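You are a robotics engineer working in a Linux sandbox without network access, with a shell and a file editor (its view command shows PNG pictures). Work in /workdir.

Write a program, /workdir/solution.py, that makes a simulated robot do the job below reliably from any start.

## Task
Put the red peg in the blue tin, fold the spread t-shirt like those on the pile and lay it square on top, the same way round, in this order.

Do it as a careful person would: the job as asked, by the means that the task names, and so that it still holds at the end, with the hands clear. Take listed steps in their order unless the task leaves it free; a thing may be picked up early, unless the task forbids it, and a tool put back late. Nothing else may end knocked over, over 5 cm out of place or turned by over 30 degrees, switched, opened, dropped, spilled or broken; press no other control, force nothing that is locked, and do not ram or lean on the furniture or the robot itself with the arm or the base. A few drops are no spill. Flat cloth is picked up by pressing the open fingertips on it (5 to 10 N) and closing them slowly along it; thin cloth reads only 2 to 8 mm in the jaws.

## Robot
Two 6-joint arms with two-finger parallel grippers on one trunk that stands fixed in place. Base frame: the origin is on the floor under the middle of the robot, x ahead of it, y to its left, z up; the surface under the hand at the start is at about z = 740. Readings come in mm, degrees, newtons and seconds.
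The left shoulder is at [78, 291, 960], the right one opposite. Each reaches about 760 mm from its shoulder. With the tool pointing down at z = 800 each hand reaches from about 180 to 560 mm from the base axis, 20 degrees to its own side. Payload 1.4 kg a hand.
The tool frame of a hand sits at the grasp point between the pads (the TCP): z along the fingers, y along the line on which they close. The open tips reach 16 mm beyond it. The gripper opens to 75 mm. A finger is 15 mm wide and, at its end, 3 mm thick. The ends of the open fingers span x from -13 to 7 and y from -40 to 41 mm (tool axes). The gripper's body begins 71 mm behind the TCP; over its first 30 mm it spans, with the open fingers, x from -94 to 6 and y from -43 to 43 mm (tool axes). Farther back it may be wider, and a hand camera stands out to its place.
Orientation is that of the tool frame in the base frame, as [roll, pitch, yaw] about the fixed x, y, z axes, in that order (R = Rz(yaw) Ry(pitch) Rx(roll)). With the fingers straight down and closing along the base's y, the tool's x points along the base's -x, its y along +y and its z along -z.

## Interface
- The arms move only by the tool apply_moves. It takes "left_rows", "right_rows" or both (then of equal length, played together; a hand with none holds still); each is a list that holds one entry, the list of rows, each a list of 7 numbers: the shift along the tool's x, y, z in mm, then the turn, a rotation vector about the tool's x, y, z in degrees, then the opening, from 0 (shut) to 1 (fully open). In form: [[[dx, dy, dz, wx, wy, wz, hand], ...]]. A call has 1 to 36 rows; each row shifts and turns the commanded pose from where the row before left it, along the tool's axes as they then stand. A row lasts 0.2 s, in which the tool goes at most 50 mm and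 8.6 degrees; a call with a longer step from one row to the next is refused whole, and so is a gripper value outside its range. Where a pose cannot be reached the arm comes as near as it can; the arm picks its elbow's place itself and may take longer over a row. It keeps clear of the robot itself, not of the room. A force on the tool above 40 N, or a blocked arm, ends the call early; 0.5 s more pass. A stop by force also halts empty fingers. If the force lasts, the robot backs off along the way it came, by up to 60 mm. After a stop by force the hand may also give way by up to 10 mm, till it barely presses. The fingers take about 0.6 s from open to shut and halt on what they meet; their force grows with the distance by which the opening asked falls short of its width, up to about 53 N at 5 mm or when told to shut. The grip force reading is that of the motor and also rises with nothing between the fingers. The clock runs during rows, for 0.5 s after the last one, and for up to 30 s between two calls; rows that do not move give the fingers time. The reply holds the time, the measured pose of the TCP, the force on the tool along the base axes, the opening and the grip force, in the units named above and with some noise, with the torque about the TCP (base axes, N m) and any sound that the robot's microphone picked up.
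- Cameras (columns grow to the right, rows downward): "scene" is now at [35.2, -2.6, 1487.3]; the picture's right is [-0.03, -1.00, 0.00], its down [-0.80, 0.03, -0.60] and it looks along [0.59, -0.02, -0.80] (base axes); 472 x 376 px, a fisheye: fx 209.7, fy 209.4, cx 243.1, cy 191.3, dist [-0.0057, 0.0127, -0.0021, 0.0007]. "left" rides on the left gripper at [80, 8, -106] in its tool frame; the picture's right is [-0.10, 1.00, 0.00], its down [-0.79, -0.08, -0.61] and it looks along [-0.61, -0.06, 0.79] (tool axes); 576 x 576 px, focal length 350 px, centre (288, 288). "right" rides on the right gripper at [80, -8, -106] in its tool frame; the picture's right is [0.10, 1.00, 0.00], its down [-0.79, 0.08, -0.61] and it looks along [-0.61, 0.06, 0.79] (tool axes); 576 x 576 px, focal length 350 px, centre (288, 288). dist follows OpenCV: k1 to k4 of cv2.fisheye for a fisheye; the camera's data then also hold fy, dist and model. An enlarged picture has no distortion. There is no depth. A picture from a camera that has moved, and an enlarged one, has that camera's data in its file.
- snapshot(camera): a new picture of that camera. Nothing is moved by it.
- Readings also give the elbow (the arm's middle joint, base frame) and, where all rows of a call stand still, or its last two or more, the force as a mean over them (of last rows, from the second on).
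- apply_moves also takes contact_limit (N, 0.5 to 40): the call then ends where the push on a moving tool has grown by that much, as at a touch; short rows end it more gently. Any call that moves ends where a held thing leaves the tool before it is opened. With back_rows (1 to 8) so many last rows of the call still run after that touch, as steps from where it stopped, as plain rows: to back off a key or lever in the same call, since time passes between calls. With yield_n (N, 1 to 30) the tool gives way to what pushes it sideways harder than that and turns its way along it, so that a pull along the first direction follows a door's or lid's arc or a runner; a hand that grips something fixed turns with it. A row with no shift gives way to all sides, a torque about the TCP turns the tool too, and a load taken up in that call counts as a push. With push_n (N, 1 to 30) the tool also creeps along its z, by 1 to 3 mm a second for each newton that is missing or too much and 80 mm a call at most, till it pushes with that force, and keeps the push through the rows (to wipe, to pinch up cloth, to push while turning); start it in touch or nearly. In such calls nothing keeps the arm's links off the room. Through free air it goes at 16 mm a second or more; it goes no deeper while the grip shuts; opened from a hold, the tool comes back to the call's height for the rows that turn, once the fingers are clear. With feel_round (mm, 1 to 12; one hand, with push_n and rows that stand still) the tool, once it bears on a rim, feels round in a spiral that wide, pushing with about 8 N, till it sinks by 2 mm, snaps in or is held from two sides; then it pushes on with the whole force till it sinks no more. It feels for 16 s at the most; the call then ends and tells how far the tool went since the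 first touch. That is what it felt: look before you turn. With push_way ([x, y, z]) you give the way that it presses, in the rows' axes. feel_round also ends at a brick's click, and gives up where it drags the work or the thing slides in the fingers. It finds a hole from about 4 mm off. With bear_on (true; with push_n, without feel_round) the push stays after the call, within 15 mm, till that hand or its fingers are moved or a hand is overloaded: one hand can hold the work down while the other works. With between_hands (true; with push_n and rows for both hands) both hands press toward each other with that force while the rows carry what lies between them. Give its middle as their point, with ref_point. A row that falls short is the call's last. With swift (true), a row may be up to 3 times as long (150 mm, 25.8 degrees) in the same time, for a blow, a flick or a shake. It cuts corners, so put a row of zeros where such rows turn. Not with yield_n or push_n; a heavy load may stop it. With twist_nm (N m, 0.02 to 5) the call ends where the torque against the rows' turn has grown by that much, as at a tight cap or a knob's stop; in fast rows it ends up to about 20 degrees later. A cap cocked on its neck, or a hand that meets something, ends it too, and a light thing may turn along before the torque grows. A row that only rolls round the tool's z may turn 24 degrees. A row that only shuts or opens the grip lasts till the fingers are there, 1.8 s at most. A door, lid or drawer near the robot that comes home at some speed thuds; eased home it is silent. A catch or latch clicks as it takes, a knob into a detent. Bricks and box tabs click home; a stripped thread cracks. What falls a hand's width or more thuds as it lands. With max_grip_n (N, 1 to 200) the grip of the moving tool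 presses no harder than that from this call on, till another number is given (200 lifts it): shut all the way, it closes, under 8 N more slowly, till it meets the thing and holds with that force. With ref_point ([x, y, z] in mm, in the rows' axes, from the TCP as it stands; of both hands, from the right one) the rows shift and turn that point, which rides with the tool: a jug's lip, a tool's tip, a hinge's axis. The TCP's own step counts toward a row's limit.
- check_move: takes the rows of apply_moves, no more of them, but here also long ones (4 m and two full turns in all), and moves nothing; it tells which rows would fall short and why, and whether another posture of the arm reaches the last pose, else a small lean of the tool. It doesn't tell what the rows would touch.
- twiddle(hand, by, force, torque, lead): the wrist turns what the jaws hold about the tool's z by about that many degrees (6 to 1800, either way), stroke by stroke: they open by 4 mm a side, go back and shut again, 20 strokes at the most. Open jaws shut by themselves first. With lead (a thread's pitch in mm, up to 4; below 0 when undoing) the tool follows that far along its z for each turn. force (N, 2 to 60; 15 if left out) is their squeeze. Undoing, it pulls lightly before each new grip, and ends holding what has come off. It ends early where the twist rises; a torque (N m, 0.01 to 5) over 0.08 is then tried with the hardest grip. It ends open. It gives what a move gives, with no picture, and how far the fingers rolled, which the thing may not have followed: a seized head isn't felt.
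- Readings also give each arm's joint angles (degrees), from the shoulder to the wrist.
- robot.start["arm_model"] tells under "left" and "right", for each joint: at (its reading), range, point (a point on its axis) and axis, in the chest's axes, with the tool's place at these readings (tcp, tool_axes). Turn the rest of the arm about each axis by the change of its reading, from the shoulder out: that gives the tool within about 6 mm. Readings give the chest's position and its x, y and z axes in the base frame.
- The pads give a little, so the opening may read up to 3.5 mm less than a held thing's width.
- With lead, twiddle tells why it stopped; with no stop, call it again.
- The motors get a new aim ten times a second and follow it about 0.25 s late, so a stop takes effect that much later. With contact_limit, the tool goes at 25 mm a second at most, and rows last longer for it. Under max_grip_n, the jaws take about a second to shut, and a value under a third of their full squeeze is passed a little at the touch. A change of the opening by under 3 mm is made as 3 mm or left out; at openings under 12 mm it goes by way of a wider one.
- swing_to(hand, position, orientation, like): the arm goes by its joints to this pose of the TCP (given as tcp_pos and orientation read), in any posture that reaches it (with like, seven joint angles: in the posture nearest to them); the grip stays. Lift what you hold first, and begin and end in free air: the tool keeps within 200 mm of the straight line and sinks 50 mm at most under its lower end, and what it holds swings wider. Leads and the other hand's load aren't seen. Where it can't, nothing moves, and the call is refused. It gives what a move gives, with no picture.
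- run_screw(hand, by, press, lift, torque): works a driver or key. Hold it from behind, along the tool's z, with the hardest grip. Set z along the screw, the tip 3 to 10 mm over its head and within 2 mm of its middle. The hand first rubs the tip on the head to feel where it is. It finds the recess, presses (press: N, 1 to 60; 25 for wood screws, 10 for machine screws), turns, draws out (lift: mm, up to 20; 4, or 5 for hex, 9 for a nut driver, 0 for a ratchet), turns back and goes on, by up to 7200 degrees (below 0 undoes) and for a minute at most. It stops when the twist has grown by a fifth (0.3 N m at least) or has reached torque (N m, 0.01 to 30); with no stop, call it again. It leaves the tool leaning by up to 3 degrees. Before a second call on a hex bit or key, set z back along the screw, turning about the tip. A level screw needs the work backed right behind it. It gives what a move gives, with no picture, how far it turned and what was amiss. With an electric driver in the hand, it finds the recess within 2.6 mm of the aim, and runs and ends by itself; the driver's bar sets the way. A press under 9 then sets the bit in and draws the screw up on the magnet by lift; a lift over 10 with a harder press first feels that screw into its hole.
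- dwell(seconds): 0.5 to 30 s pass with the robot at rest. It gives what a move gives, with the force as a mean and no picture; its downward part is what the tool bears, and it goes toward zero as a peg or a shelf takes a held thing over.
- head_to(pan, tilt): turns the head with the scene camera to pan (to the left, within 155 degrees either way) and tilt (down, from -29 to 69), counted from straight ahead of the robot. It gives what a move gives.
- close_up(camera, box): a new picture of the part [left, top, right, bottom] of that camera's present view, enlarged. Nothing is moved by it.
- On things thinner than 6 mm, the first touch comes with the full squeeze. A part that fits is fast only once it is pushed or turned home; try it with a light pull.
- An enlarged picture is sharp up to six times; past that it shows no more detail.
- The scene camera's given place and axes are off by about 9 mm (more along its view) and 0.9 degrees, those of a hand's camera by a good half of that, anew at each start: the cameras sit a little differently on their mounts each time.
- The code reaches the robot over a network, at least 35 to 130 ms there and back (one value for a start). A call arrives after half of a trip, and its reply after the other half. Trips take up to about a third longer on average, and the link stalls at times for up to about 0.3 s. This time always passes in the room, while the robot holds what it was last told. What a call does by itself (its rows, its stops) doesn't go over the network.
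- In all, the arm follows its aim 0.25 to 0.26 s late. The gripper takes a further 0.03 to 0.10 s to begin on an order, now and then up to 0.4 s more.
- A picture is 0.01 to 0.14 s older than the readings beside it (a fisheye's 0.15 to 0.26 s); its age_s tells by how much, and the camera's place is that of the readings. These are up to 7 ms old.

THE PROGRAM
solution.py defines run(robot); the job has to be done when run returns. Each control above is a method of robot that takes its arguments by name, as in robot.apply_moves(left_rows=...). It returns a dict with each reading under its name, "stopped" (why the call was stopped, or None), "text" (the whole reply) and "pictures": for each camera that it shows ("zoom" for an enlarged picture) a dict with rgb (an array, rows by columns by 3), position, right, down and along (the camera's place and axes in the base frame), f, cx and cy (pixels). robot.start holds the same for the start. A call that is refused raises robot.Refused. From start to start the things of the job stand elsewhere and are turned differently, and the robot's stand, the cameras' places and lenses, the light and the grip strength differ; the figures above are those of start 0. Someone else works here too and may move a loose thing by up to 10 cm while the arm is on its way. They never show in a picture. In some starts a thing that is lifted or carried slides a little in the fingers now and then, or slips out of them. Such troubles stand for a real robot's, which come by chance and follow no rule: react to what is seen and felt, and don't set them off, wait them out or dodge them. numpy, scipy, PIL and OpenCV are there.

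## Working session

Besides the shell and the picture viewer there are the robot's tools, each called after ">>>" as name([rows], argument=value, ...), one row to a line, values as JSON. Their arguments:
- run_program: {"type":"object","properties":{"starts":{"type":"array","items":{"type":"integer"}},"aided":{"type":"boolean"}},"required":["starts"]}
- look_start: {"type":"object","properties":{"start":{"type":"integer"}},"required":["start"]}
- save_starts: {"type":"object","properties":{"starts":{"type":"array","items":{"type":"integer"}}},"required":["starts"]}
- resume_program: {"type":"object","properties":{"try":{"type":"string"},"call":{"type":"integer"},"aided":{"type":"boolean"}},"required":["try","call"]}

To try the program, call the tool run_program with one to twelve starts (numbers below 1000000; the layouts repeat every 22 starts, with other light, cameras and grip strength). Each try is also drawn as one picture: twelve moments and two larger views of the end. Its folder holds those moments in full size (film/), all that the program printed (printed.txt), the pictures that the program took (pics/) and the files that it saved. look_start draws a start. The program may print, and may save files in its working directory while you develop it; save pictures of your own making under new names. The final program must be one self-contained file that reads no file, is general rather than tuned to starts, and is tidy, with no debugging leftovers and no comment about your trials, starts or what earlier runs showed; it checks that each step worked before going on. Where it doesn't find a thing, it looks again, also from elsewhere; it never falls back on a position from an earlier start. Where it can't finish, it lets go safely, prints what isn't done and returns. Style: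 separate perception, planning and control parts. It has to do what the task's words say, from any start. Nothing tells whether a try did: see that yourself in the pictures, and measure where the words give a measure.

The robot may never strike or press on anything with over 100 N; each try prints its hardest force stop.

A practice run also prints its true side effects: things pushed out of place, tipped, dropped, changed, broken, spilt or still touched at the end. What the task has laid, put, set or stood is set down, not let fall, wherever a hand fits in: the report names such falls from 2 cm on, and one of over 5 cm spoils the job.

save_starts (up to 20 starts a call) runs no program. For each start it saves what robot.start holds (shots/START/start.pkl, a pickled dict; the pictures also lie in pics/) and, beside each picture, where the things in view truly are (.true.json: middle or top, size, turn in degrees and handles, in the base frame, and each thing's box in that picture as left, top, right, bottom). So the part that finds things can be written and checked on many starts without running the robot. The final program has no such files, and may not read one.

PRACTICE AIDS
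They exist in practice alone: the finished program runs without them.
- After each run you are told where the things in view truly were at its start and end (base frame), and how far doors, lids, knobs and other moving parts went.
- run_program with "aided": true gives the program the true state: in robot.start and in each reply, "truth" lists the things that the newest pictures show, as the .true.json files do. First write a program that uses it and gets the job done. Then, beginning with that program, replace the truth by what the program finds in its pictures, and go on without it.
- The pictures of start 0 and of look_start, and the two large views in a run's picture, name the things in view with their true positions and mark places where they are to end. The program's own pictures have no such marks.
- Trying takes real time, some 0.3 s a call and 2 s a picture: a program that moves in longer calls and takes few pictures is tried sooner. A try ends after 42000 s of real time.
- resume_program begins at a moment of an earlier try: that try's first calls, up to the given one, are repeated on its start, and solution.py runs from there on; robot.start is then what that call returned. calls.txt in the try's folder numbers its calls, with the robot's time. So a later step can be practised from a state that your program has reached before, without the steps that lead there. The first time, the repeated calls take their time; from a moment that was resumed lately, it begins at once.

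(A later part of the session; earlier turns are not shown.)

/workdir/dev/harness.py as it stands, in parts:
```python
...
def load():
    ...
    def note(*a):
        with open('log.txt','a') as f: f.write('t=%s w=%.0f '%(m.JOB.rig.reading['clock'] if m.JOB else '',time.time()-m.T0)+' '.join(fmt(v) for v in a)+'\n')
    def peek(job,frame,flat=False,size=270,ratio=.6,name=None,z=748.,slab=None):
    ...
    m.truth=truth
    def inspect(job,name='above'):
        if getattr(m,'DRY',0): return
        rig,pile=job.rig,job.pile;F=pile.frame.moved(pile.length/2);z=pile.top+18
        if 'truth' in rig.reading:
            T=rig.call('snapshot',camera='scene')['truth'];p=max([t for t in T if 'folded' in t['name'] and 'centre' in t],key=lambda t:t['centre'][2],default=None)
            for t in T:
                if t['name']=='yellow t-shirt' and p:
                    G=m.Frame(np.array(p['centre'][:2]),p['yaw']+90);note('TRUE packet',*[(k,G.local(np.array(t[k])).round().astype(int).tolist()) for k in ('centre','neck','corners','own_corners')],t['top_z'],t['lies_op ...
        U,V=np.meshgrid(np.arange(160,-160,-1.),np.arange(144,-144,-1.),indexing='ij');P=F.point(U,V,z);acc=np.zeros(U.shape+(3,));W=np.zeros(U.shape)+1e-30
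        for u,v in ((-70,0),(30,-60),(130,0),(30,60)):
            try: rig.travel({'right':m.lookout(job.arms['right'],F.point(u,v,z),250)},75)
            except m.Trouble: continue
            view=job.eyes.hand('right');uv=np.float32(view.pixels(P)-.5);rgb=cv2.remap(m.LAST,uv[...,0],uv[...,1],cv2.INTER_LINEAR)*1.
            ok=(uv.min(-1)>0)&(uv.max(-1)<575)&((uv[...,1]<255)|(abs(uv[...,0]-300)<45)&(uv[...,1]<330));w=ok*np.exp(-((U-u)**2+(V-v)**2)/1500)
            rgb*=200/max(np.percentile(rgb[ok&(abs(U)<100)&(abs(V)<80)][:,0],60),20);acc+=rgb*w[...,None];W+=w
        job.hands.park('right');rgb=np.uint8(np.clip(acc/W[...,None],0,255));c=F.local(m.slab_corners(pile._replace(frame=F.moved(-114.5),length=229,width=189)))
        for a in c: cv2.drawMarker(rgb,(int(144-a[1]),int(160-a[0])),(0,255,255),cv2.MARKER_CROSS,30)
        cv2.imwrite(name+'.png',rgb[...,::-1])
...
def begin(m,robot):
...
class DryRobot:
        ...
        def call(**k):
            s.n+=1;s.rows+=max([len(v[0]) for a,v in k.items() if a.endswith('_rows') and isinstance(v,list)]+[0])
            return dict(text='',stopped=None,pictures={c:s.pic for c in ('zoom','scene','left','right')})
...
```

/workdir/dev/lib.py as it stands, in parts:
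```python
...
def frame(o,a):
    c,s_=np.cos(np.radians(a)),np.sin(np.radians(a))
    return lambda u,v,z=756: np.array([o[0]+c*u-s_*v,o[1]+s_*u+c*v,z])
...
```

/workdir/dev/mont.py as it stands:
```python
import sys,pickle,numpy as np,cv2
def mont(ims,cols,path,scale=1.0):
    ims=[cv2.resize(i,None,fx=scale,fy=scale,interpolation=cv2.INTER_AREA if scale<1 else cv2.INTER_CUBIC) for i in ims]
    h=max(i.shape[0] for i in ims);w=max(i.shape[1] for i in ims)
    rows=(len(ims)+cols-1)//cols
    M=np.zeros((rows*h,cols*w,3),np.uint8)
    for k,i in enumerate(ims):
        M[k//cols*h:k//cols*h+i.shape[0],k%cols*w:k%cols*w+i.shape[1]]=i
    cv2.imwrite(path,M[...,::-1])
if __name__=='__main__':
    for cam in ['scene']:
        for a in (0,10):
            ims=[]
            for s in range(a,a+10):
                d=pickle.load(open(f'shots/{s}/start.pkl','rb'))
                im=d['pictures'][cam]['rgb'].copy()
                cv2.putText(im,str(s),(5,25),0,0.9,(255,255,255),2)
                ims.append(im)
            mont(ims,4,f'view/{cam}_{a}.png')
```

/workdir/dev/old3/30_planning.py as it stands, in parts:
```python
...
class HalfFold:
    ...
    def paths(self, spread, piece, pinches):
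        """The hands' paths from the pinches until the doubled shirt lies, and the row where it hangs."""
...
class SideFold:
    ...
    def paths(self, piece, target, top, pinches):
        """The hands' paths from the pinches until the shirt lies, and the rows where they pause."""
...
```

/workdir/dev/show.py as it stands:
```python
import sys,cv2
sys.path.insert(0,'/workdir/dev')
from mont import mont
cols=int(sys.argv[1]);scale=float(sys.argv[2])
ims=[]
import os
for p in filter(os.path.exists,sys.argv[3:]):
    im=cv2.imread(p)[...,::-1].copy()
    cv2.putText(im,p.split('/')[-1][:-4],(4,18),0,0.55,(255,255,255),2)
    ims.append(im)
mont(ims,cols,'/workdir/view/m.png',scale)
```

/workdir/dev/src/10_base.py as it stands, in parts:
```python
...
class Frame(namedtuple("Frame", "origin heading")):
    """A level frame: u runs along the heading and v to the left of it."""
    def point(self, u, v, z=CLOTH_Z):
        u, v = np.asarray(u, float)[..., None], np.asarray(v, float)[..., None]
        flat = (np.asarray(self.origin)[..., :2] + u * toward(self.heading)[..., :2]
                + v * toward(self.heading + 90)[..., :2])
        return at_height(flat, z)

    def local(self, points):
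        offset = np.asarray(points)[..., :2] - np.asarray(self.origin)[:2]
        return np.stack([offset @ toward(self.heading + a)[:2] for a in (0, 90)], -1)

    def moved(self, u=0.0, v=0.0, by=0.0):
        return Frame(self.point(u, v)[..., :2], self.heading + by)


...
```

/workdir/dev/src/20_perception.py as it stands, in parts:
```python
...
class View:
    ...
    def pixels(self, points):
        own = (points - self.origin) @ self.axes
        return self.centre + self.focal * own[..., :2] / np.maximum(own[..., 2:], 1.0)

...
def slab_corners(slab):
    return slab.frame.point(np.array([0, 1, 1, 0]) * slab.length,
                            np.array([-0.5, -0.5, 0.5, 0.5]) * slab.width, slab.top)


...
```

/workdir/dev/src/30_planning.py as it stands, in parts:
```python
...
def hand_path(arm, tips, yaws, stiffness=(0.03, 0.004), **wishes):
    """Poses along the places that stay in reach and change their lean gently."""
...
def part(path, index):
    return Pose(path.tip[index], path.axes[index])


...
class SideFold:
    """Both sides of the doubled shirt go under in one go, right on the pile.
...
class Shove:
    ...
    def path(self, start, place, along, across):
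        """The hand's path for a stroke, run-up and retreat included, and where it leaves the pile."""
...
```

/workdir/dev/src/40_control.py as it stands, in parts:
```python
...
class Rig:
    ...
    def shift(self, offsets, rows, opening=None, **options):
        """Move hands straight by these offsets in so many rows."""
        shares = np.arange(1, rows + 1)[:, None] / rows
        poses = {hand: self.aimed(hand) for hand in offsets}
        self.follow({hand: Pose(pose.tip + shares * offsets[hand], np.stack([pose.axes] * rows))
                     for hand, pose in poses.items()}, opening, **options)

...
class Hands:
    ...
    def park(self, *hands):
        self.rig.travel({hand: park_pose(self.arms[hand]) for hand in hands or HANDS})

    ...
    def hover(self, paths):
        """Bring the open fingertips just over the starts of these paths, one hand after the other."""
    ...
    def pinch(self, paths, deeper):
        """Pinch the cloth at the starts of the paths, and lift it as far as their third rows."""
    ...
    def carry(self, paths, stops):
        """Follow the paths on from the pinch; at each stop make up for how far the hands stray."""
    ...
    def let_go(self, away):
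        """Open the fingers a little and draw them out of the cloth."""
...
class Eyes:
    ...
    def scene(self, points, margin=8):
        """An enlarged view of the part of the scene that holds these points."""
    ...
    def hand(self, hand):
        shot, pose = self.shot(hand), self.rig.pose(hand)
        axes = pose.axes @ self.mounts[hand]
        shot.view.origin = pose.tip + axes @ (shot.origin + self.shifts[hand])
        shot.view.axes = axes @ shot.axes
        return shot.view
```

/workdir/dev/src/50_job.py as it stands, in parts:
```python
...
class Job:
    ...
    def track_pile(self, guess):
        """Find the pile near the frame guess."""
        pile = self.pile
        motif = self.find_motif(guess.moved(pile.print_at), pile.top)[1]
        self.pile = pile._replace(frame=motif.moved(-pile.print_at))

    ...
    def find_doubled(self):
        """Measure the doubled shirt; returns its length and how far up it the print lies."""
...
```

>>> run_program(starts=[247,249,252,254,255,256,258,261], aided=true)

```text
start 247: the program ran to its end; ended at 386 s after 242 calls; force stops 0; side effects: none; picture: runs/020_start247/film.png
truly, at the start (base frame, mm): red peg middle [451.0, 90.0, 748.0], turned -19.0 degrees; blue tin inside top [450.0, 221.0, 744.0], turned 25.0 degrees; yellow t-shirt middle [501.0, -189.0, 742.0], its own corners (two of the hem, then the upper outer ends) [[253.0, -48.0, 742.0], [288.0, -379.0, 742.0], [642.0, -428.0, 743.0], [589.0, 74.0, 743.0]], the middle of its top edge [703.0, -168.0, 742.0], 100% lying open; blue tin middle [450.0, 221.0, 763.0], turned -65.0 degrees
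truly, at the end (base frame, mm): red peg middle [449.0, 223.0, 752.0], turned -11.0 degrees; blue tin inside top [450.0, 221.0, 744.0], turned 25.0 degrees; yellow t-shirt middle [455.0, -547.0, 796.0], its own corners (two of the hem, then the upper outer ends) [[558.0, -513.0, 783.0], [531.0, -555.0, 783.0], [484.0, -549.0, 783.0], [469.0, -570.0, 808.0]], the middle of its top edge [563.0, -571.0, 783.0], 28% lying open; blue tin middle [450.0, 221.0, 763.0], turned -65.0 degrees; folded yellow t-shirt middle [462.0, -553.0, 771.0], turned -100.0 degrees; folded yellow t-shirt middle [472.0, -562.0, 750.0], turned -101.0 degrees; medium clay pot middle [360.0, 710.0, 1141.0], turned 0.0 degrees

start 249: the program ran to its end; ended at 354 s after 223 calls; force stops 0; side effects: none; picture: runs/020_start249/film.png
truly, at the start (base frame, mm): red peg middle [321.0, 37.0, 748.0], turned -10.0 degrees; blue tin inside top [350.0, 261.0, 744.0], turned 33.0 degrees; yellow t-shirt middle [451.0, -139.0, 742.0], its own corners (two of the hem, then the upper outer ends) [[203.0, 2.0, 742.0], [238.0, -329.0, 742.0], [592.0, -378.0, 743.0], [539.0, 124.0, 743.0]], the middle of its top edge [653.0, -118.0, 742.0], 100% lying open; blue tin middle [350.0, 261.0, 763.0], turned -57.0 degrees
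truly, at the end (base frame, mm): red peg middle [351.0, 259.0, 752.0], turned -4.0 degrees; blue tin inside top [350.0, 261.0, 744.0], turned 33.0 degrees; yellow t-shirt middle [349.0, -510.0, 794.0], its own corners (two of the hem, then the upper outer ends) [[462.0, -476.0, 783.0], [418.0, -527.0, 783.0], [370.0, -491.0, 783.0], [376.0, -543.0, 791.0]], the middle of its top edge [463.0, -524.0, 783.0], 30% lying open; blue tin middle [350.0, 261.0, 763.0], turned -57.0 degrees; folded yellow t-shirt middle [370.0, -513.0, 771.0], turned -98.0 degrees; folded yellow t-shirt middle [380.0, -521.0, 750.0], turned -98.0 degrees

start 252: the program ran to its end; ended at 381 s after 236 calls; force stops 0; side effects: none; picture: runs/020_start252/film.png
truly, at the start (base frame, mm): red peg middle [503.0, 110.0, 748.0], turned -48.0 degrees; blue tin inside top [481.0, 226.0, 744.0], turned -6.0 degrees; yellow t-shirt middle [551.0, -139.0, 742.0], its own corners (two of the hem, then the upper outer ends) [[303.0, 2.0, 742.0], [338.0, -329.0, 742.0], [692.0, -378.0, 743.0], [639.0, 124.0, 743.0]], the middle of its top edge [753.0, -118.0, 742.0], 100% lying open; blue tin middle [481.0, 226.0, 763.0], turned -96.0 degrees; folded yellow t-shirt middle [472.0, -480.0, 771.0], turned -75.0 degrees
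truly, at the end (base frame, mm): red peg middle [481.0, 227.0, 752.0], turned -10.0 degrees; blue tin inside top [481.0, 226.0, 744.0], turned -6.0 degrees; yellow t-shirt middle [420.0, -501.0, 784.0], its own corners (two of the hem, then the upper outer ends) [[277.0, -514.0, 642.0], [380.0, -452.0, 783.0], [509.0, -470.0, 782.0], [480.0, -522.0, 787.0]], the middle of its top edge [578.0, -458.0, 783.0], 38% lying open; blue tin middle [481.0, 226.0, 763.0], turned -96.0 degrees; folded yellow t-shirt middle [472.0, -492.0, 771.0], turned -78.0 degrees; folded yellow t-shirt middle [484.0, -487.0, 750.0], turned -79.0 degrees

start 254: the program ran to its end; ended at 405 s after 246 calls; force stops 0; side effects: none; picture: runs/020_start254/film.png
truly, at the start (base frame, mm): red peg middle [360.0, 55.0, 748.0], turned -1.0 degrees; blue tin inside top [499.0, 167.0, 744.0], turned 11.0 degrees; yellow t-shirt middle [501.0, -189.0, 742.0], its own corners (two of the hem, then the upper outer ends) [[253.0, -48.0, 742.0], [288.0, -379.0, 742.0], [642.0, -428.0, 743.0], [589.0, 74.0, 743.0]], the middle of its top edge [703.0, -168.0, 742.0], 100% lying open; blue tin middle [499.0, 167.0, 763.0], turned -79.0 degrees; folded yellow t-shirt middle [494.0, -565.0, 771.0], turned -113.0 degrees
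truly, at the end (base frame, mm): red peg middle [496.0, 165.0, 752.0], turned -16.0 degrees; blue tin inside top [499.0, 167.0, 744.0], turned 11.0 degrees; yellow t-shirt middle [475.0, -556.0, 794.0], its own corners (two of the hem, then the upper outer ends) [[585.0, -550.0, 784.0], [536.0, -599.0, 783.0], [508.0, -556.0, 783.0], [487.0, -585.0, 791.0]], the middle of its top edge [587.0, -588.0, 783.0], 30% lying open; blue tin middle [499.0, 167.0, 763.0], turned -79.0 degrees; folded yellow t-shirt middle [489.0, -561.0, 771.0], turned -112.0 degrees; medium clay pot middle [360.0, 710.0, 1141.0], turned 0.0 degrees; folded yellow t-shirt middle [496.0, -564.0, 750.0], turned -113.0 degrees

start 255: the program ran to its end; ended at 378 s after 234 calls; force stops 0; side effects: none; picture: runs/020_start255/film.png
truly, at the start (base frame, mm): red peg middle [329.0, 74.0, 748.0], turned 1.0 degrees; blue tin inside top [595.0, 268.0, 744.0], turned -19.0 degrees; yellow t-shirt middle [501.0, -139.0, 742.0], its own corners (two of the hem, then the upper outer ends) [[253.0, 2.0, 742.0], [288.0, -329.0, 742.0], [642.0, -378.0, 743.0], [589.0, 124.0, 743.0]], the middle of its top edge [703.0, -118.0, 742.0], 100% lying open; blue tin middle [595.0, 268.0, 763.0], turned -109.0 degrees
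truly, at the end (base frame, mm): red peg middle [592.0, 264.0, 752.0], turned -2.0 degrees; blue tin inside top [595.0, 268.0, 744.0], turned -19.0 degrees; yellow t-shirt middle [416.0, -514.0, 795.0], its own corners (two of the hem, then the upper outer ends) [[516.0, -514.0, 783.0], [466.0, -492.0, 783.0], [438.0, -514.0, 782.0], [423.0, -548.0, 808.0]], the middle of its top edge [535.0, -539.0, 785.0], 30% lying open; folded yellow t-shirt middle [439.0, -520.0, 771.0], turned -105.0 degrees; folded yellow t-shirt middle [447.0, -526.0, 750.0], turned -106.0 degrees; blue tin middle [595.0, 268.0, 763.0], turned -109.0 degrees

start 256: the program ran to its end; ended at 354 s after 222 calls; force stops 0; side effects: none; picture: runs/020_start256/film.png
truly, at the start (base frame, mm): red peg middle [369.0, 2.0, 748.0], turned 13.0 degrees; blue tin inside top [546.0, 196.0, 744.0], turned 10.0 degrees; yellow t-shirt middle [551.0, -189.0, 742.0], its own corners (two of the hem, then the upper outer ends) [[303.0, -48.0, 742.0], [338.0, -379.0, 742.0], [692.0, -428.0, 743.0], [639.0, 74.0, 743.0]], the middle of its top edge [753.0, -168.0, 742.0], 100% lying open; blue tin middle [546.0, 196.0, 763.0], turned -80.0 degrees; folded yellow t-shirt middle [448.0, -543.0, 771.0], turned -84.0 degrees; folded yellow t-shirt middle [461.0, -546.0, 750.0], turned -86.0 degrees
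truly, at the end (base frame, mm): red peg middle [546.0, 197.0, 752.0], turned -11.0 degrees; blue tin inside top [546.0, 196.0, 744.0], turned 10.0 degrees; yellow t-shirt middle [431.0, -550.0, 796.0], its own corners (two of the hem, then the upper outer ends) [[510.0, -491.0, 783.0], [476.0, -514.0, 783.0], [483.0, -559.0, 783.0], [453.0, -565.0, 811.0]], the middle of its top edge [546.0, -516.0, 785.0], 31% lying open; folded yellow t-shirt middle [446.0, -541.0, 771.0], turned -78.0 degrees; folded yellow t-shirt middle [459.0, -536.0, 750.0], turned -79.0 degrees; blue tin middle [546.0, 196.0, 763.0], turned -80.0 degrees; medium clay pot middle [410.0, 710.0, 1141.0], turned 0.0 degrees

start 258: the program ran to its end; ended at 418 s after 250 calls; force stops 0; side effects: none; picture: runs/020_start258/film.png
truly, at the start (base frame, mm): red peg middle [341.0, 29.0, 748.0], turned -34.0 degrees; blue tin inside top [567.0, 178.0, 744.0], turned 15.0 degrees; yellow t-shirt middle [501.0, -189.0, 742.0], its own corners (two of the hem, then the upper outer ends) [[253.0, -48.0, 742.0], [288.0, -379.0, 742.0], [642.0, -428.0, 743.0], [589.0, 74.0, 743.0]], the middle of its top edge [703.0, -168.0, 742.0], 100% lying open; blue tin middle [567.0, 178.0, 763.0], turned -75.0 degrees
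truly, at the end (base frame, mm): red peg middle [561.0, 177.0, 752.0], turned -12.0 degrees; blue tin inside top [566.0, 178.0, 744.0], turned 15.0 degrees; yellow t-shirt middle [507.0, -589.0, 795.0], its own corners (two of the hem, then the upper outer ends) [[544.0, -515.0, 783.0], [534.0, -549.0, 783.0], [554.0, -567.0, 783.0], [528.0, -591.0, 788.0]], the middle of its top edge [602.0, -498.0, 783.0], 35% lying open; blue tin middle [566.0, 178.0, 763.0], turned -75.0 degrees; medium clay pot middle [360.0, 710.0, 1141.0], turned 0.0 degrees; folded yellow t-shirt middle [520.0, -576.0, 771.0], turned -56.0 degrees; folded yellow t-shirt middle [525.0, -576.0, 750.0], turned -53.0 degrees

start 261: the program ran to its end; ended at 356 s after 225 calls; force stops 0; side effects: none; picture: runs/020_start261/film.png
truly, at the start (base frame, mm): red peg middle [480.0, -3.0, 748.0], turned -6.0 degrees; yellow t-shirt middle [551.0, -189.0, 742.0], its own corners (two of the hem, then the upper outer ends) [[303.0, -48.0, 742.0], [338.0, -379.0, 742.0], [692.0, -428.0, 743.0], [639.0, 74.0, 743.0]], the middle of its top edge [753.0, -168.0, 742.0], 100% lying open; blue tin middle [497.0, 200.0, 763.0], turned -50.0 degrees
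truly, at the end (base frame, mm): red peg middle [493.0, 203.0, 752.0], turned -10.0 degrees; blue tin inside top [497.0, 200.0, 744.0], turned 40.0 degrees; yellow t-shirt middle [439.0, -563.0, 792.0], its own corners (two of the hem, then the upper outer ends) [[524.0, -470.0, 783.0], [485.0, -535.0, 785.0], [445.0, -555.0, 783.0], [479.0, -572.0, 792.0]], the middle of its top edge [548.0, -513.0, 786.0], 33% lying open; blue tin middle [497.0, 200.0, 763.0], turned -50.0 degrees; folded yellow t-shirt middle [455.0, -550.0, 771.0], turned -72.0 degrees; folded yellow t-shirt middle [467.0, -546.0, 750.0], turned -74.0 degrees; medium clay pot middle [410.0, 710.0, 1141.0], turned 0.0 degrees
```

```bash
cd /workdir; for d in runs/020*; do echo "== $d"; grep -h "TROUBLE\|TRUE\|packet print\|doubled\|pinched\|unmoved\|misshape\|Traceback" $d/log.txt | cut -d' ' -f3- | sed 's/(own_corners.*))) //' | cut -c1-150 | sed 's/pinched {l:(\[[^]]*\]/pinched/;s/r:(\[[^]]*\]//' | tr '\n' ';' ; echo; done; python3 dev/show.py 4 1.0 runs/020*/above.png
```

```text
== runs/020_start247
misshape 0.67;unmoved [ 10.1 -13.4] 0.38;unmoved [ 24.6 -14.6] 0.27;unmoved [-0. -1.] 0.94;pinched 2.20)  4.0)};doubled ([452.3 125. ] -90.5) 231.7 (70.0 70.0);doubled ([452.3 125.3] -90.5) 232.7 (71.0 71.0);unmoved [11. -9.] 0.69;unmoved [-28.1   6.8] 0.18;unmoved [0. 0.] 0.95;pinched 2.90)  5.1)};packet print off [7.  0.9] 0.50 31.1;TRUE packet (centre (-9 5)) (neck (102 0)) (corners ((-107 96) (-99 -84) (96 -90) (90 96))) 819.0 0.28 771.0;
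== runs/020_start249
misshape 2.12;unmoved [14.5 -9.1] 0.38;unmoved [23.2 -8.5] 0.28;unmoved [0. 1.] 0.99;pinched 3.0)  3.3)};doubled ([461.8 126.9] -89.5) 231.1 (70.0 66.0);doubled ([460.8 126.7] -89.5) 231.1 (70.0 66.0);unmoved [16. -7.] 0.84;unmoved [-10.2   6.5] 0.19;unmoved [-0.  1.] 0.99;pinched 3.3)  4.3)};packet print off [2.4 0.5] -1.00 22.4;TRUE packet (centre (-22 1)) (neck (93 3)) (corners ((-117 89) (-120 -93) (85 -96) (88 97))) 826.0 0.30 771.0;
== runs/020_start252
misshape 1.20;unmoved [ 37.6 -33.9] 0.19;unmoved [28.6 10. ] 0.25;unmoved [0. 0.] 0.96;pinched 2.80)  3.0)};doubled ([469.5 127.5] -90.0) 228.3 (67.0 66.0);doubled ([468.5 127.1] -90.0) 228.3 (68.0 67.0);unmoved [10. -8.] 0.41;unmoved [-15.4   5.7] 0.25;unmoved [0. 1.] 0.91;pinched 2.80)  2.80)};packet print off [12.4 -3.3] 5.0 31.5;TRUE packet (centre (-48 -3)) (neck (112 11)) (corners ((-140 75) (-130 -76) (112 -97) (119 64))) 834.0 0.36 771.0;
== runs/020_start254
misshape 0.70;unmoved [ 5.3 -2.5] 0.38;unmoved [ 25.4 -10.4] 0.30;unmoved [-0. -1.] 0.92;pinched 3.1)  3.1)};doubled ([450.  101.7] -89.5) 233.6 (75.0 70.0);doubled ([450.  101.5] -89.5) 233.6 (75.0 69.0);unmoved [  6.2 -11.3] 0.18;unmoved [ -6.8 -15.4] 0.19;unmoved [0. 0.] 0.97;pinched 3.3)  4.2)};packet print off [3.6 3.1] 2.00 22.4;TRUE packet (centre (-15 0)) (neck (100 13)) (corners ((81 103) (-120 78) (-93 -118) (100 -71))) 819.0 0.30 771.0;
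== runs/020_start255
misshape 0.78;unmoved [ 10.  -11.5] 0.33;unmoved [22.6  4.7] 0.32;unmoved [0. 0.] 0.98;pinched 3.2)  3.2)};doubled ([454.8 127.3] -88.0) 228.6 (69.0 66.0);doubled ([455.8 127.6] -88.0) 228.6 (69.0 66.0);unmoved [ 7. -6.] 0.88;pinched 2.90)  3.8)};packet print off [2.9 0.1] 2.50 31.6;TRUE packet (centre (-24 0)) (neck (97 8)) (corners ((-112 96) (-99 -101) (90 -73) (82 98))) 824.0 0.30 771.0;
== runs/020_start256
misshape 0.96;unmoved [  0. -10.] 0.65;pinched 2.70)  3.0)};doubled ([463.6 104.7] -89.0) 226.9 (65.0 65.0);doubled ([463.1 104.3] -88.5) 226.9 (66.0 64.0);unmoved [10.9 -7.8] 0.18;unmoved [-1.  1.] 0.55;unmoved [0. 0.] 0.97;pinched 2.70)  4.2)};packet print off [12.8 -6.4] 5.0 36.0;TRUE packet (centre (-17 -6)) (neck (102 3)) (corners ((-112 93) (-92 -106) (97 -83) (84 97))) 824.0 0.32 771.0;
== runs/020_start258
misshape 0.63;unmoved [ 16.8 -11.6] 0.37;unmoved [21.1  8.8] 0.30;unmoved [ 1. -1.] 0.93;pinched 2.40)  3.1)};doubled ([438.3  98.8] -89.0) 233.1 (76.0 72.0);doubled ([438.9 100.3] -89.5) 234.1 (74.0 72.0);unmoved [ 21. -11.] 0.79;unmoved [ 6.4 -9.2] 0.42;unmoved [0. 0.] 0.96;pinched 1.80)  4.2)};packet print off [7.5 1.6] 9.5 34.8;TRUE packet (centre (-18 -3)) (neck (111 20)) (corners ((-124 89) (-95 -107) (102 -66) (81 109))) 823.0 0.34 771.0;
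== runs/020_start261
misshape 1.25;unmoved [ 2. -9.] 0.47;unmoved [27.2 10.2] 0.33;unmoved [-1. -0.] 0.97;pinched 2.80)  3.1)};doubled ([467.  128.2] -89.0) 224.6 (67.0 61.0);doubled ([467.  127.9] -89.0) 223.6 (66.0 60.0);unmoved [21. -7.] 0.21;unmoved [-2.1 -0.8] 0.53;unmoved [0. 0.] 0.95;pinched 4.3)  3.7)};packet print off [5.  0.6] 3.0 25.0;TRUE packet (centre (-20 -6)) (neck (100 6)) (corners ((-113 90) (-111 -102) (94 -84) (95 100))) 817.0 0.33 771.0;
```

View /workdir/view/m.png

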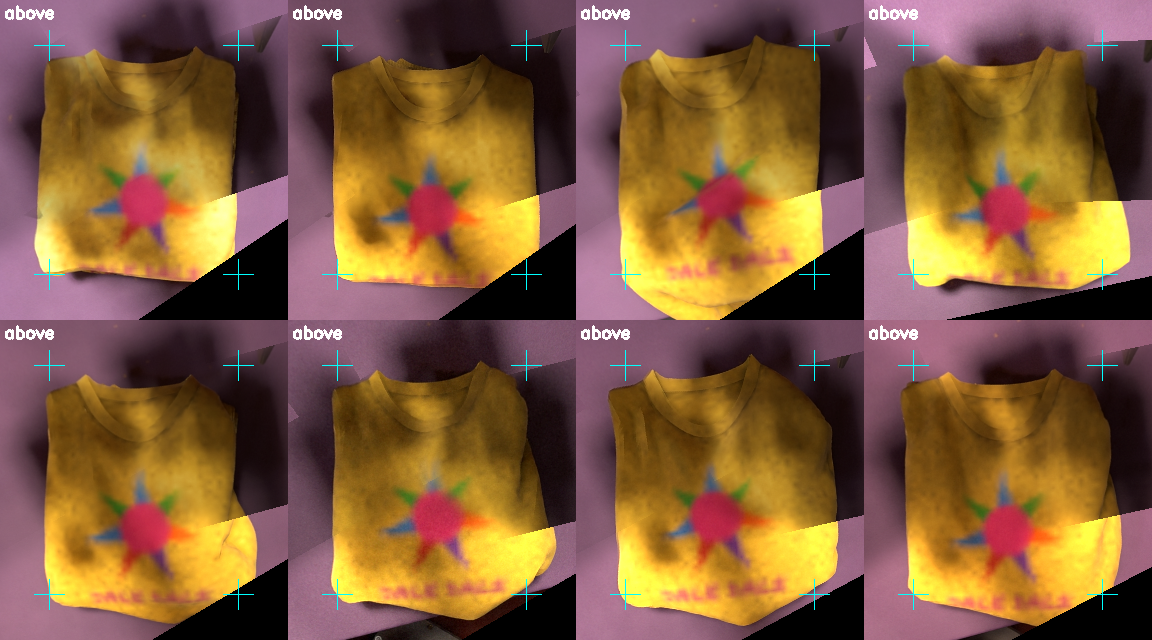

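```bash
cd /workdir; for s in 247 249 254 258; do d=runs/020_start$s; grep places $d/log.txt | cut -d' ' -f4-| cut -c1-80; grep -h "carried" $d/log.txt | tail -6 | cut -d' ' -f4- | tr -d '\n' | sed 's/  */ /g;s/\.[0-9]//g'; echo; done; for s in 254 258; do grep checkpoint runs/020_start$s/log.txt | tr '\n' ' '; grep -n dwell runs/020_start$s/calls.txt | tail -7 | tr '\n' ' ' | cut -c1-600; echo; done; python3 dev/show.py 8 0.55 runs/020*/piece.png
```

```text
([442.7   0. ] -90.0) ([ 452.7 -250. ] -15.0) 5.1 (180 276)
{l:([ 4. -0 -3] 20) r:([-5. -1 -8] 4)}{l:([ 5. 2 -8] 20) r:([-4 4 3] 4)}{l:([ 4 -8 3] 20) r:([-5 1 -0] 4)}{l:([ 1 2. -6] 20) r:([-7 1 -3] 4)}{l:([3 0 6] 20) r:([-2 3. 4] 4)}{l:([ 2 -4 5] 20) r:([-6 -3 4] 4)}
([454.4   0. ] -90.0) ([ 394.4 -250. ] -15.0) 4.2 (239 308)
{l:([ 6 2. -2] 20) r:([-4 -0 -7. ] 4)}{l:([ 6 0 -9. ] 20) r:([-5 6. 5] 4)}{l:([ 4 -2 4] 20) r:([-3 3 -0] 3)}{l:([ 4 1 -5] 20) r:([-5 -3 -4. ] 3)}{l:([ 0 -3 4. ] 20) r:([-6 1 0] 3)}{l:([ 1 -4 8] 20) r:([-6 0 2] 3)}
([445.6 -25. ] -90.0) ([ 455.6 -275. ] -5.0) 5.9 (100 210)
{l:([10 4 -4] 20) r:([ -4 -0 -11] 3)}{l:([10 0 -2] 20) r:([-5 2. 3] 3)}{l:([10. 2 -4] 20) r:([-7 6 0] 3)}{l:([ 7 -1 -4] 20) r:([-9 -5 -7] 3)}{l:([ 4 -2. 5] 20) r:([-10 2 7] 3)}{l:([ 5 -6 12] 20) r:([-9 0 5. ] 3)}
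([435.5 -25. ] -90.0) ([ 405.5 -275. ] -15.0) 5.8 (100 298)
{l:([ 6 1 -1] 10) r:([-5 -0 -6] 3)}{l:([ 5 -1 -9] 10) r:([-4 5 3] 3)}{l:([ 5 -3 -0. ] 10) r:([-5 1 -1] 3)}{l:([ 3. 2 -4. ] 10) r:([-6 -2. 0] 3)}{l:([ 0 -1 4] 10) r:([-5 2 0] 3)}{l:([ 2 -2 7] 10) r:([-5 0 -0] 3)}
t=130.4 w=355 checkpoint getready t=161.2 w=454 checkpoint pegtotin t=207.1 w=1246 checkpoint foldhalf t=270.5 w=1439 checkpoint fetchpile t=317.1 w=2382 checkpoint foldsides t=338.0 w=2432 checkpoint checklaid t=404.5 w=2766 checkpoint returnpile 117:117 161.2 s dwell 139:139 207.1 s dwell 173:173 270.5 s dwell 196:196 317.1 s dwell 199:199 321.6 s dwell 213:213 338.0 s dwell 246:246 404.5 s dwell 

t=127.8 w=370 checkpoint getready t=159.1 w=474 checkpoint pegtotin t=208.7 w=1330 checkpoint foldhalf t=301.1 w=1605 checkpoint fetchpile t=346.4 w=2468 checkpoint foldsides t=366.6 w=2518 checkpoint checklaid t=417.8 w=2871 checkpoint returnpile 116:116 159.1 s dwell 137:137 208.7 s dwell 183:183 301.1 s dwell 206:206 346.4 s dwell 209:209 350.6 s dwell 223:223 366.6 s dwell 250:250 417.8 s dwell 
```

View /workdir/view/m.png

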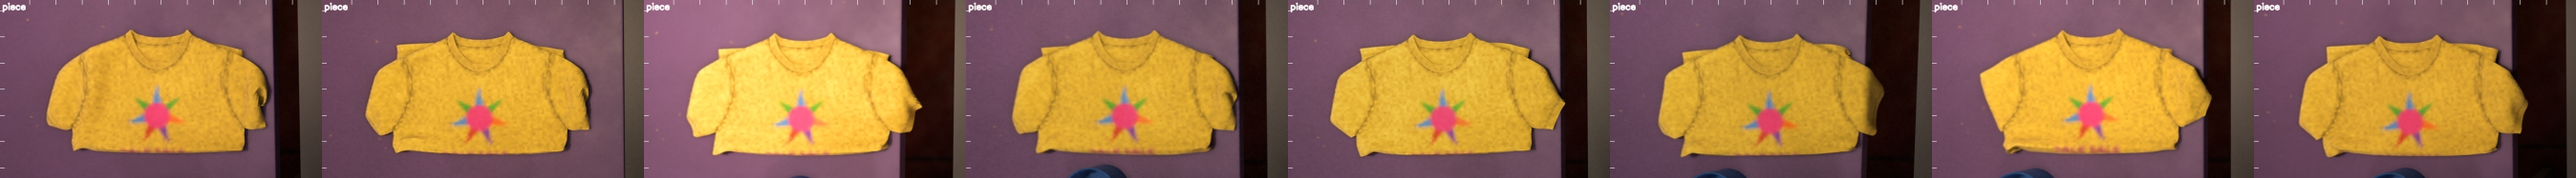

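```bash
cd /workdir; cat > dev/relay.py <<'E'
"""lay the side fold several times without letting go, with pictures"""
from harness import *
def relay(robot,variants,watch=(0,),release=True):
    m=load();job,_=begin(m,robot);rig=job.rig;UP=m.UP
    def grab(view,P):
        uv=np.float32(view.pixels(P)-.5);return cv2.remap(m.LAST,uv[...,0],uv[...,1],1)[...,::-1].copy()
    try:
        job.track_pile(job.pile.frame);length,print_at=job.find_doubled();top=job.pile.top
        def plan(v):
            old={k:getattr(m.SideFold,k) for k in v}
            for k in v: setattr(m.SideFold,k,v[k])
            f=m.SideFold(job.arms,job.shirt,length,job.pile.width+6).plan(job.doubled,target,top)
            for k in v: setattr(m.SideFold,k,old[k])
            return f
        target=job.pile.frame.moved((job.pile.length-length)/2+3);F=job.pile.frame.moved(job.pile.length/2)
        def look(name):
            V,H=np.meshgrid(np.arange(150,-150,-1.3),np.arange(300,-50,-1.3));P=target.point(0*V,V,top+H)
            view=job.eyes.scene(np.r_[P[::40,::40].reshape(-1,3),m.slab_corners(job.pile)],6);a=grab(view,P)
            b=grab(job.eyes.hand('left'),P)
            for im in (a,b):
                for v in (-94.5,94.5): cv2.drawMarker(im,(int((150-v)/1.3),int(300/1.3)),(255,255,0),0,14)
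            cv2.imwrite(name+'.png',np.r_[a,b[60:]])
        fold=plan(variants[0]);job.hands.hover(fold.paths);job.hands.pinch(fold.paths,0)
        follow=rig.follow;last=None
        for k,v in enumerate(variants):
            fold=plan(v);n=[0];s0=fold.stops[0]
            if k:
                rig.follow({h:m.part(p,np.s_[-2:ls0-2:-1]) for h,p in last.items()})
                P={h:m.part(p,np.s_[s0-4:]) for h,p in fold.paths.items()};stops=fold.stops-s0+4
            else: P,stops=fold.paths,fold.stops
            if k in watch:
                def f(*a,**kw): follow(*a,**kw);n[0]+=1;look('lay%d_%d'%(k,n[0]))
                rig.follow=f
            job.hands.carry(P,stops);rig.follow=follow;last,ls0=fold.paths,s0
            m.peek(job,F,True,160,.9,'held%d'%k,top+22,job.pile)
            if 'truth' in rig.reading: m.true_packet(job)
        if release:
            job.hands.let_go(fold.away);job.hands.park();m.peek(job,F,True,160,.9,'packet',top+22,job.pile)
            if 'truth' in rig.reading: m.true_packet(job)
    except Exception as e:
        m.note(traceback.format_exc());print('FAILED',repr(e)[:300])
E
python3 - <<'E'
p='/workdir/dev/harness.py';s=open(p).read()
a=s.index("        if 'truth' in rig.reading:\n");b=s.index("        U,V=np.meshgrid(np.arange(160")
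s=s[:a]+"        if 'truth' in rig.reading: true_packet(job)\n        if not getattr(m,'MOSAIC',0): return\n"+s[b:]
s=s.replace("    def inspect(job,name='above'):","""    def true_packet(job):
        T=job.rig.call('snapshot',camera='scene')['truth'];p=max([t for t in T if 'folded' in t['name'] and 'centre' in t],key=lambda t:t['centre'][2],default=None)
        if p and p['centre'][2]>765: m.TP=m.Frame(np.array(p['centre'][:2]),p['yaw']+90)
        G=getattr(m,'TP',None) or job.pile.frame.moved(job.pile.length/2)
        for t in T:
            if t['name']=='yellow t-shirt':
                c=G.local(np.array(t['corners']));c=c[np.argsort(np.arctan2(c[:,1],c[:,0]))]
                note('TRUE' if hasattr(m,'TP') else 'TRUE?','neck',G.local(np.array(t['neck'])).round().astype(int).tolist(),'NR FR FL NL',c.round().astype(int).tolist(),'own',G.local(np.array(t['own_corners'])).round().astype(int).tolist(),int(t['top_z']),t['lies_open'])
    m.true_packet=true_packet
    def inspect(job,name='above'):""")
open(p,'w').write(s)
E
cat > solution.py <<'E'
import sys; sys.path.insert(0,'/workdir/dev')
from relay import *
def run(robot):
    relay(robot,[dict(),dict(),dict(TILT=0.),dict(TILT=-10.)],watch=(0,3))
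E
```

```text
(no output)
```

>>> resume_program(try="020_start254", call=173, aided=true)

```text
start 254: the program ran to its end; ended at 373 s after 74 calls; force stops 0; side effects: shirt pile was pushed out of place; picture: runs/021_start254/film.png
truly, at the start (base frame, mm): red peg middle [360.0, 55.0, 748.0], turned -1.0 degrees; blue tin inside top [499.0, 167.0, 744.0], turned 11.0 degrees; yellow t-shirt middle [501.0, -189.0, 742.0], its own corners (two of the hem, then the upper outer ends) [[253.0, -48.0, 742.0], [288.0, -379.0, 742.0], [642.0, -428.0, 743.0], [589.0, 74.0, 743.0]], the middle of its top edge [703.0, -168.0, 742.0], 100% lying open; blue tin middle [499.0, 167.0, 763.0], turned -79.0 degrees; folded yellow t-shirt middle [494.0, -565.0, 771.0], turned -113.0 degrees
truly, at the end (base frame, mm): red peg middle [496.0, 165.0, 752.0], turned -16.0 degrees; blue tin inside top [499.0, 167.0, 744.0], turned 11.0 degrees; yellow t-shirt middle [446.0, -284.0, 795.0], its own corners (two of the hem, then the upper outer ends) [[539.0, -248.0, 784.0], [470.0, -251.0, 783.0], [497.0, -273.0, 783.0], [496.0, -314.0, 801.0]], the middle of its top edge [570.0, -283.0, 783.0], 30% lying open; blue tin middle [499.0, 167.0, 763.0], turned -79.0 degrees; medium clay pot middle [360.0, 710.0, 1141.0], turned 0.0 degrees; folded yellow t-shirt middle [465.0, -284.0, 771.0], turned -94.0 degrees; folded yellow t-shirt middle [475.0, -290.0, 750.0], turned -96.0 degrees
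```

```bash
cd /workdir; d=runs/021_start254; grep -h "TRUE\|Traceback" $d/log.txt | cut -d' ' -f2- | cut -c1-170; python3 - <<'E'
import cv2,numpy as np
d='/workdir/runs/021_start254/'
top=np.hstack([cv2.imread(d+'lay0_%d.png'%i) for i in range(1,7)])
b=np.hstack([cv2.resize(cv2.imread(d+n+'.png'),None,fx=.9,fy=.9) for n in ('held0','held1','held2','held3','packet')])
b=np.pad(b,((0,0),(0,top.shape[1]-b.shape[1]),(0,0)));cv2.imwrite('/workdir/view/m.png',np.vstack([top,b]))
E
```

```text
w=604 TRUE neck (104 6) NR FR FL NL ((-89 -103) (101 -84) (117 60) (-117 79)) own ((87 52) (59 -13) (7 15) (16 -33)) 828 0.29
w=950 TRUE neck (105 3) NR FR FL NL ((-104 -104) (103 -88) (96 78) (-117 76)) own ((82 41) (25 12) (-5 23) (21 -36)) 816 0.31
w=1281 TRUE neck (107 7) NR FR FL NL ((-113 -91) (103 -93) (97 82) (-119 77)) own ((76 42) (9 24) (3 28) (27 -32)) 815 0.32
w=1675 TRUE neck (105 8) NR FR FL NL ((-111 -92) (106 -82) (94 84) (-121 77)) own ((72 43) (3 33) (31 13) (33 -28)) 822 0.30
w=1734 TRUE neck (105 8) NR FR FL NL ((-111 -93) (106 -82) (81 103) (-120 78)) own ((71 41) (3 33) (31 13) (33 -28)) 822 0.30
```

View /workdir/view/m.png

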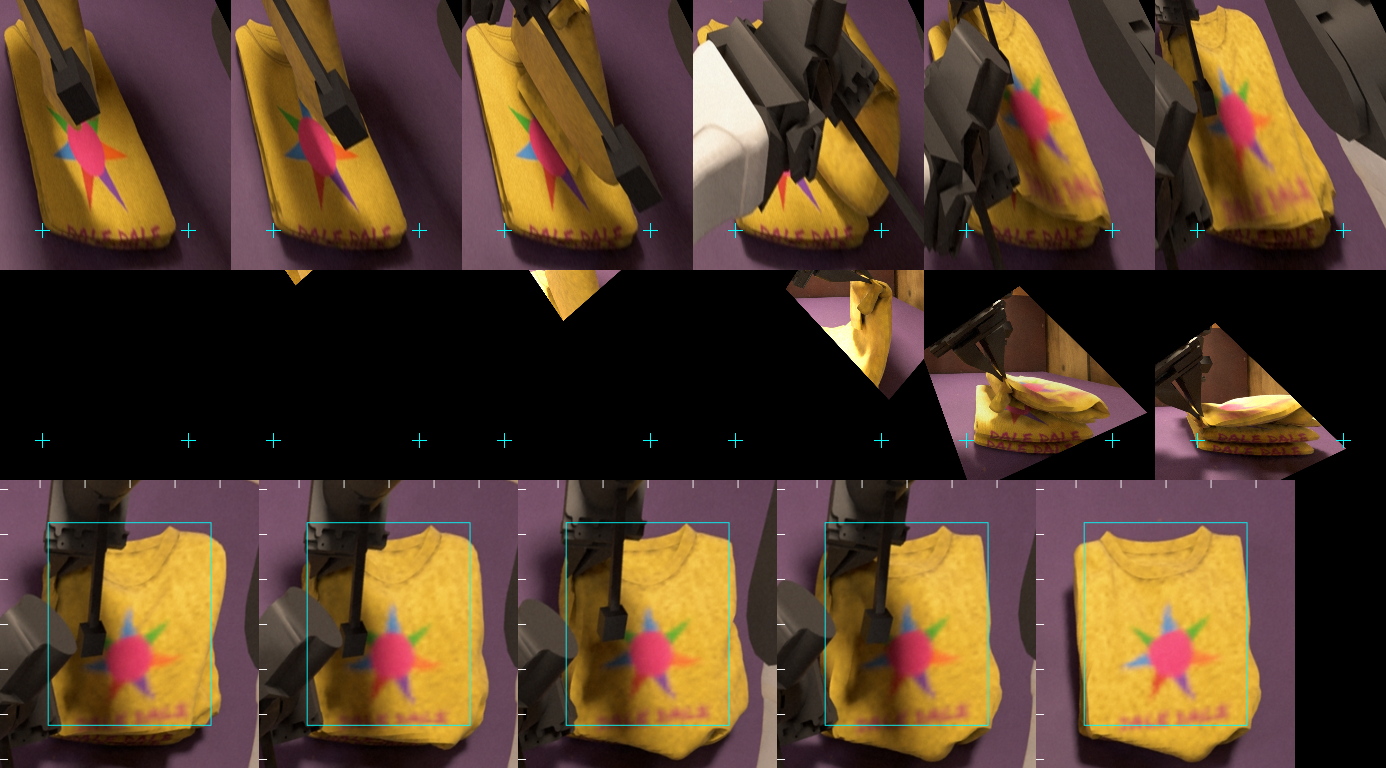

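```bash
cd /workdir; for d in runs/018_start229 runs/018_start238 runs/019_start238 runs/020*; do echo -n "${d:14} "; grep -h "TRUE" $d/log.txt | tail -1 | sed 's/.*own_corners//' | tr '\n' ' '; grep -h "pressed" $d/log.txt | tail -1 | sed 's/.*r://' | tr '\n' ' '; grep -h carried $d/log.txt | tail -6 | sed 's/.* \([0-9.]*\))}/\1/' | tr '\n' ' '; echo; done; grep -h "pinched\|carried" runs/021*/log.txt | sed 's/.* \([0-9.]*\))}/\1/' | tr '\n' ' '; python3 dev/show.py 4 1.0 runs/021_start254/lay3_[3-6].png
```

```text
229  ((69 26) (59 -12) (38 21) (14 -47))) 826.0 0.31 771.0 ([-0.9  5.5 13.3] 7.4)} 3.4 3.4 3.4 3.4 3.4 3.4 
238  ((82 37) (71 17) (33 25) (16 -33))) 831.0 0.29 771.0 ([ 0.2  4.3 12.2] 6.7)} 4.4 4.4 4.2 4.2 4.0 4.0 
238 ([ 1.   4.7 14.7] 7.4)} 4.0 3.8 3.8 3.6 3.6 3.6 
247  ((87 55) (68 10) (21 8) (9 -15))) 819.0 0.28 771.0 ([ 2.8  4.5 14.8] 6.3)} 4.5 4.5 4.5 4.3 4.3 4.3 
249  ((85 50) (49 -7) (-4 22) (11 -29))) 826.0 0.30 771.0 ([ 2.1  4.2 15.6] 7.3)} 4.0 4.0 3.6 3.6 3.6 3.6 
252  ((-142 -25) (-81 58) (42 13) (3 -30))) 834.0 0.36 771.0 ([ 1.1  4.4 14.6] 5.9)} 2.50 2.50 2.50 2.50 2.50 2.50 
254  ((85 48) (58 -17) (16 12) (8 -23))) 819.0 0.30 771.0 ([ 1.1  2.  15. ] 7.8)} 3.5 3.5 3.5 3.5 3.5 3.5 
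255  ((74 26) (19 35) (-2 7) (-8 -31))) 824.0 0.30 771.0 ([ 0.9  4.8 14.7] 6.0)} 3.5 3.5 3.5 3.2 3.2 3.2 
256  ((72 36) (34 20) (32 -26) (1 -26))) 824.0 0.32 771.0 ([ 0.1  3.7 13.8] 6.9)} 3.9 3.9 3.9 3.9 3.9 3.9 
258  ((54 37) (27 15) (32 -12) (-3 -16))) 823.0 0.34 771.0 ([-1.3  2.6 13.2] 10.3)} 3.8 3.8 3.8 3.8 3.8 3.8 
261  ((90 54) (33 5) (-12 -1) (16 -28))) 817.0 0.33 771.0 ([ 1.4  6.8 18.5] 4.9)} 3.5 3.5 3.5 3.5 3.5 3.5 
4.2 4.0 4.0 3.7 3.5 3.5 3.5 3.5 3.5 3.5 3.3 3.3 3.3 3.3 3.3 3.3 3.3 3.3 3.3 3.3 3.3 3.3 3.1 3.3 3.3 
```

View /workdir/view/m.png

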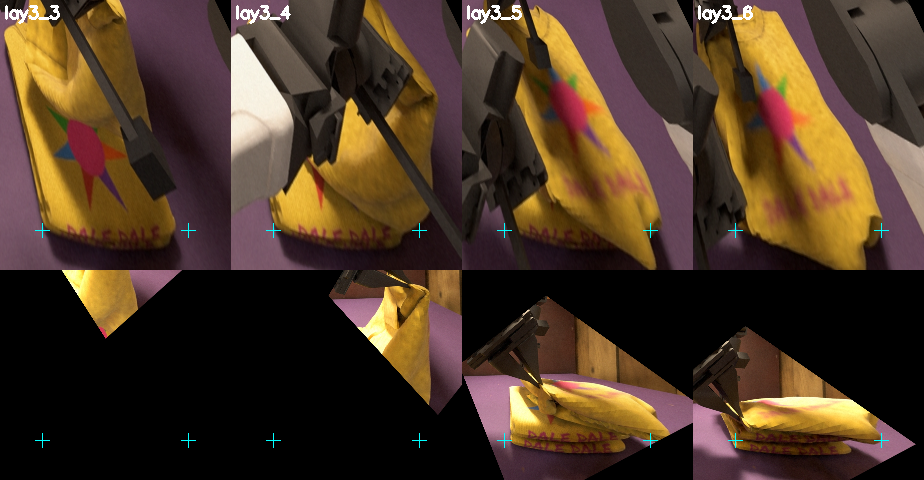

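```bash
cd /workdir; cat > solution.py <<'E'
import sys; sys.path.insert(0,'/workdir/dev')
from harness import *
def run(robot):
    m=load();job,_=begin(m,robot);rig=job.rig;UP=m.UP;H=job.hands;h='right';arm=job.arms[h]
    try:
        length,pa=job.find_doubled();D=job.doubled
        def hem():
            t=[t for t in rig.call('snapshot',camera='scene')['truth'] if t['name']=='yellow t-shirt'][0];c=np.array(t['own_corners']);return np.c_[D.local(c),c[:,2]-740][:2].round().astype(int).tolist()
        m.note('hem',hem())
        tests=[(150,97,36,0),(150,97,36,6),(150,97,52,0),(150,97,52,6),(150,97,24,3),(150,97,68,3),(150,97,36,-4),(170,97,36,0),(170,97,52,3),(120,60,36,0),(120,60,52,3)]
        for k,(u,v,op,deep) in enumerate(tests):
            H.PINCH_OPENING=float(op);tips=D.point(u+np.zeros(3),v+np.zeros(3),m.CLOTH_Z+np.array([0,12,30.]))
            P={h:m.hand_path(arm,tips,np.full(3,D.heading),pitch=(5,30),roll=(0,m.LEVEL),stiffness=(1,1))}
            H.hover(P);H.pinch(P,deep);g=[rig.gap(h)]
            rig.shift({h:40*UP},2);g.append(rig.gap(h));job.eyes.hand(h);cv2.imwrite('p%02d.png'%k,m.LAST[130:430,140:440,::-1])
            m.note('TEST',u,v,op,deep,g,hem())
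            rig.shift({h:-62*UP},3);rig.shift({h:0*UP},2,op);rig.shift({h:50*UP},2)
    except Exception as e:
        m.note(traceback.format_exc());print('FAILED',repr(e)[:300])
E
```

```text
(no output)
```

>>> resume_program(try="020_start254", call=173, aided=true)

```text
start 254: the program ran to its end; ended at 476 s after 128 calls; force stops 0; side effects: shirt pile was pushed out of place; picture: runs/022_start254/film.png
truly, at the start (base frame, mm): red peg middle [360.0, 55.0, 748.0], turned -1.0 degrees; blue tin inside top [499.0, 167.0, 744.0], turned 11.0 degrees; yellow t-shirt middle [501.0, -189.0, 742.0], its own corners (two of the hem, then the upper outer ends) [[253.0, -48.0, 742.0], [288.0, -379.0, 742.0], [642.0, -428.0, 743.0], [589.0, 74.0, 743.0]], the middle of its top edge [703.0, -168.0, 742.0], 100% lying open; blue tin middle [499.0, 167.0, 763.0], turned -79.0 degrees; folded yellow t-shirt middle [494.0, -565.0, 771.0], turned -113.0 degrees
truly, at the end (base frame, mm): red peg middle [496.0, 165.0, 752.0], turned -16.0 degrees; blue tin inside top [499.0, 167.0, 744.0], turned 11.0 degrees; yellow t-shirt middle [524.0, -45.0, 752.0], its own corners (two of the hem, then the upper outer ends) [[613.0, -143.0, 742.0], [433.0, -134.0, 745.0], [349.0, -112.0, 741.0], [645.0, -57.0, 741.0]], the middle of its top edge [505.0, -121.0, 770.0], 39% lying open; blue tin middle [499.0, 167.0, 763.0], turned -79.0 degrees; folded yellow t-shirt middle [465.0, -284.0, 771.0], turned -94.0 degrees; folded yellow t-shirt middle [475.0, -290.0, 750.0], turned -96.0 degrees; medium clay pot middle [360.0, 710.0, 1141.0], turned 0.0 degrees
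```

```bash
cd /workdir; d=runs/022_start254; grep -h "TEST\|hem\|Traceback\|pressed" $d/log.txt | cut -d' ' -f3- | sed 's/pressed {r:(\[[^]]*\]/F/' | paste - - | cut -c1-140; python3 dev/show.py 6 0.7 $d/p[01]*.png
```

```text
hem ((206 156 2) (187 -162 12))	F 8.5)}
TEST 150 97 36 0 (3.7 3.7) ((214 88 37) (197 -141 11))	F 9.8)}
TEST 150 97 36 6 (5.5 5.5) ((215 90 54) (200 -135 11))	F 8.4)}
TEST 150 97 52 0 (7.5 7.5) ((216 108 58) (208 -114 11))	F 9.0)}
TEST 150 97 52 6 (7.7 7.7) ((220 104 55) (212 -100 11))	F 8.8)}
TEST 150 97 24 3 (2.60 2.60) ((223 147 4) (210 -105 11))	F 8.6)}
TEST 150 97 68 3 (8.1 8.1) ((229 107 43) (220 -72 11))	F 7.7)}
TEST 150 97 36 -4 (7.7 7.7) ((227 113 17) (222 -67 11))	F 11.5)}
TEST 170 97 36 0 (8.1 8.1) ((229 103 25) (226 -56 11))	F 11.5)}
TEST 170 97 52 3 (8.6 8.6) ((228 111 47) (232 -34 10))	F 9.8)}
TEST 120 60 36 0 (7.7 7.7) ((231 146 2) (227 -46 8))	F 10.0)}
TEST 120 60 52 3 (7.5 7.5) ((249 133 2) (235 -17 5))	
```

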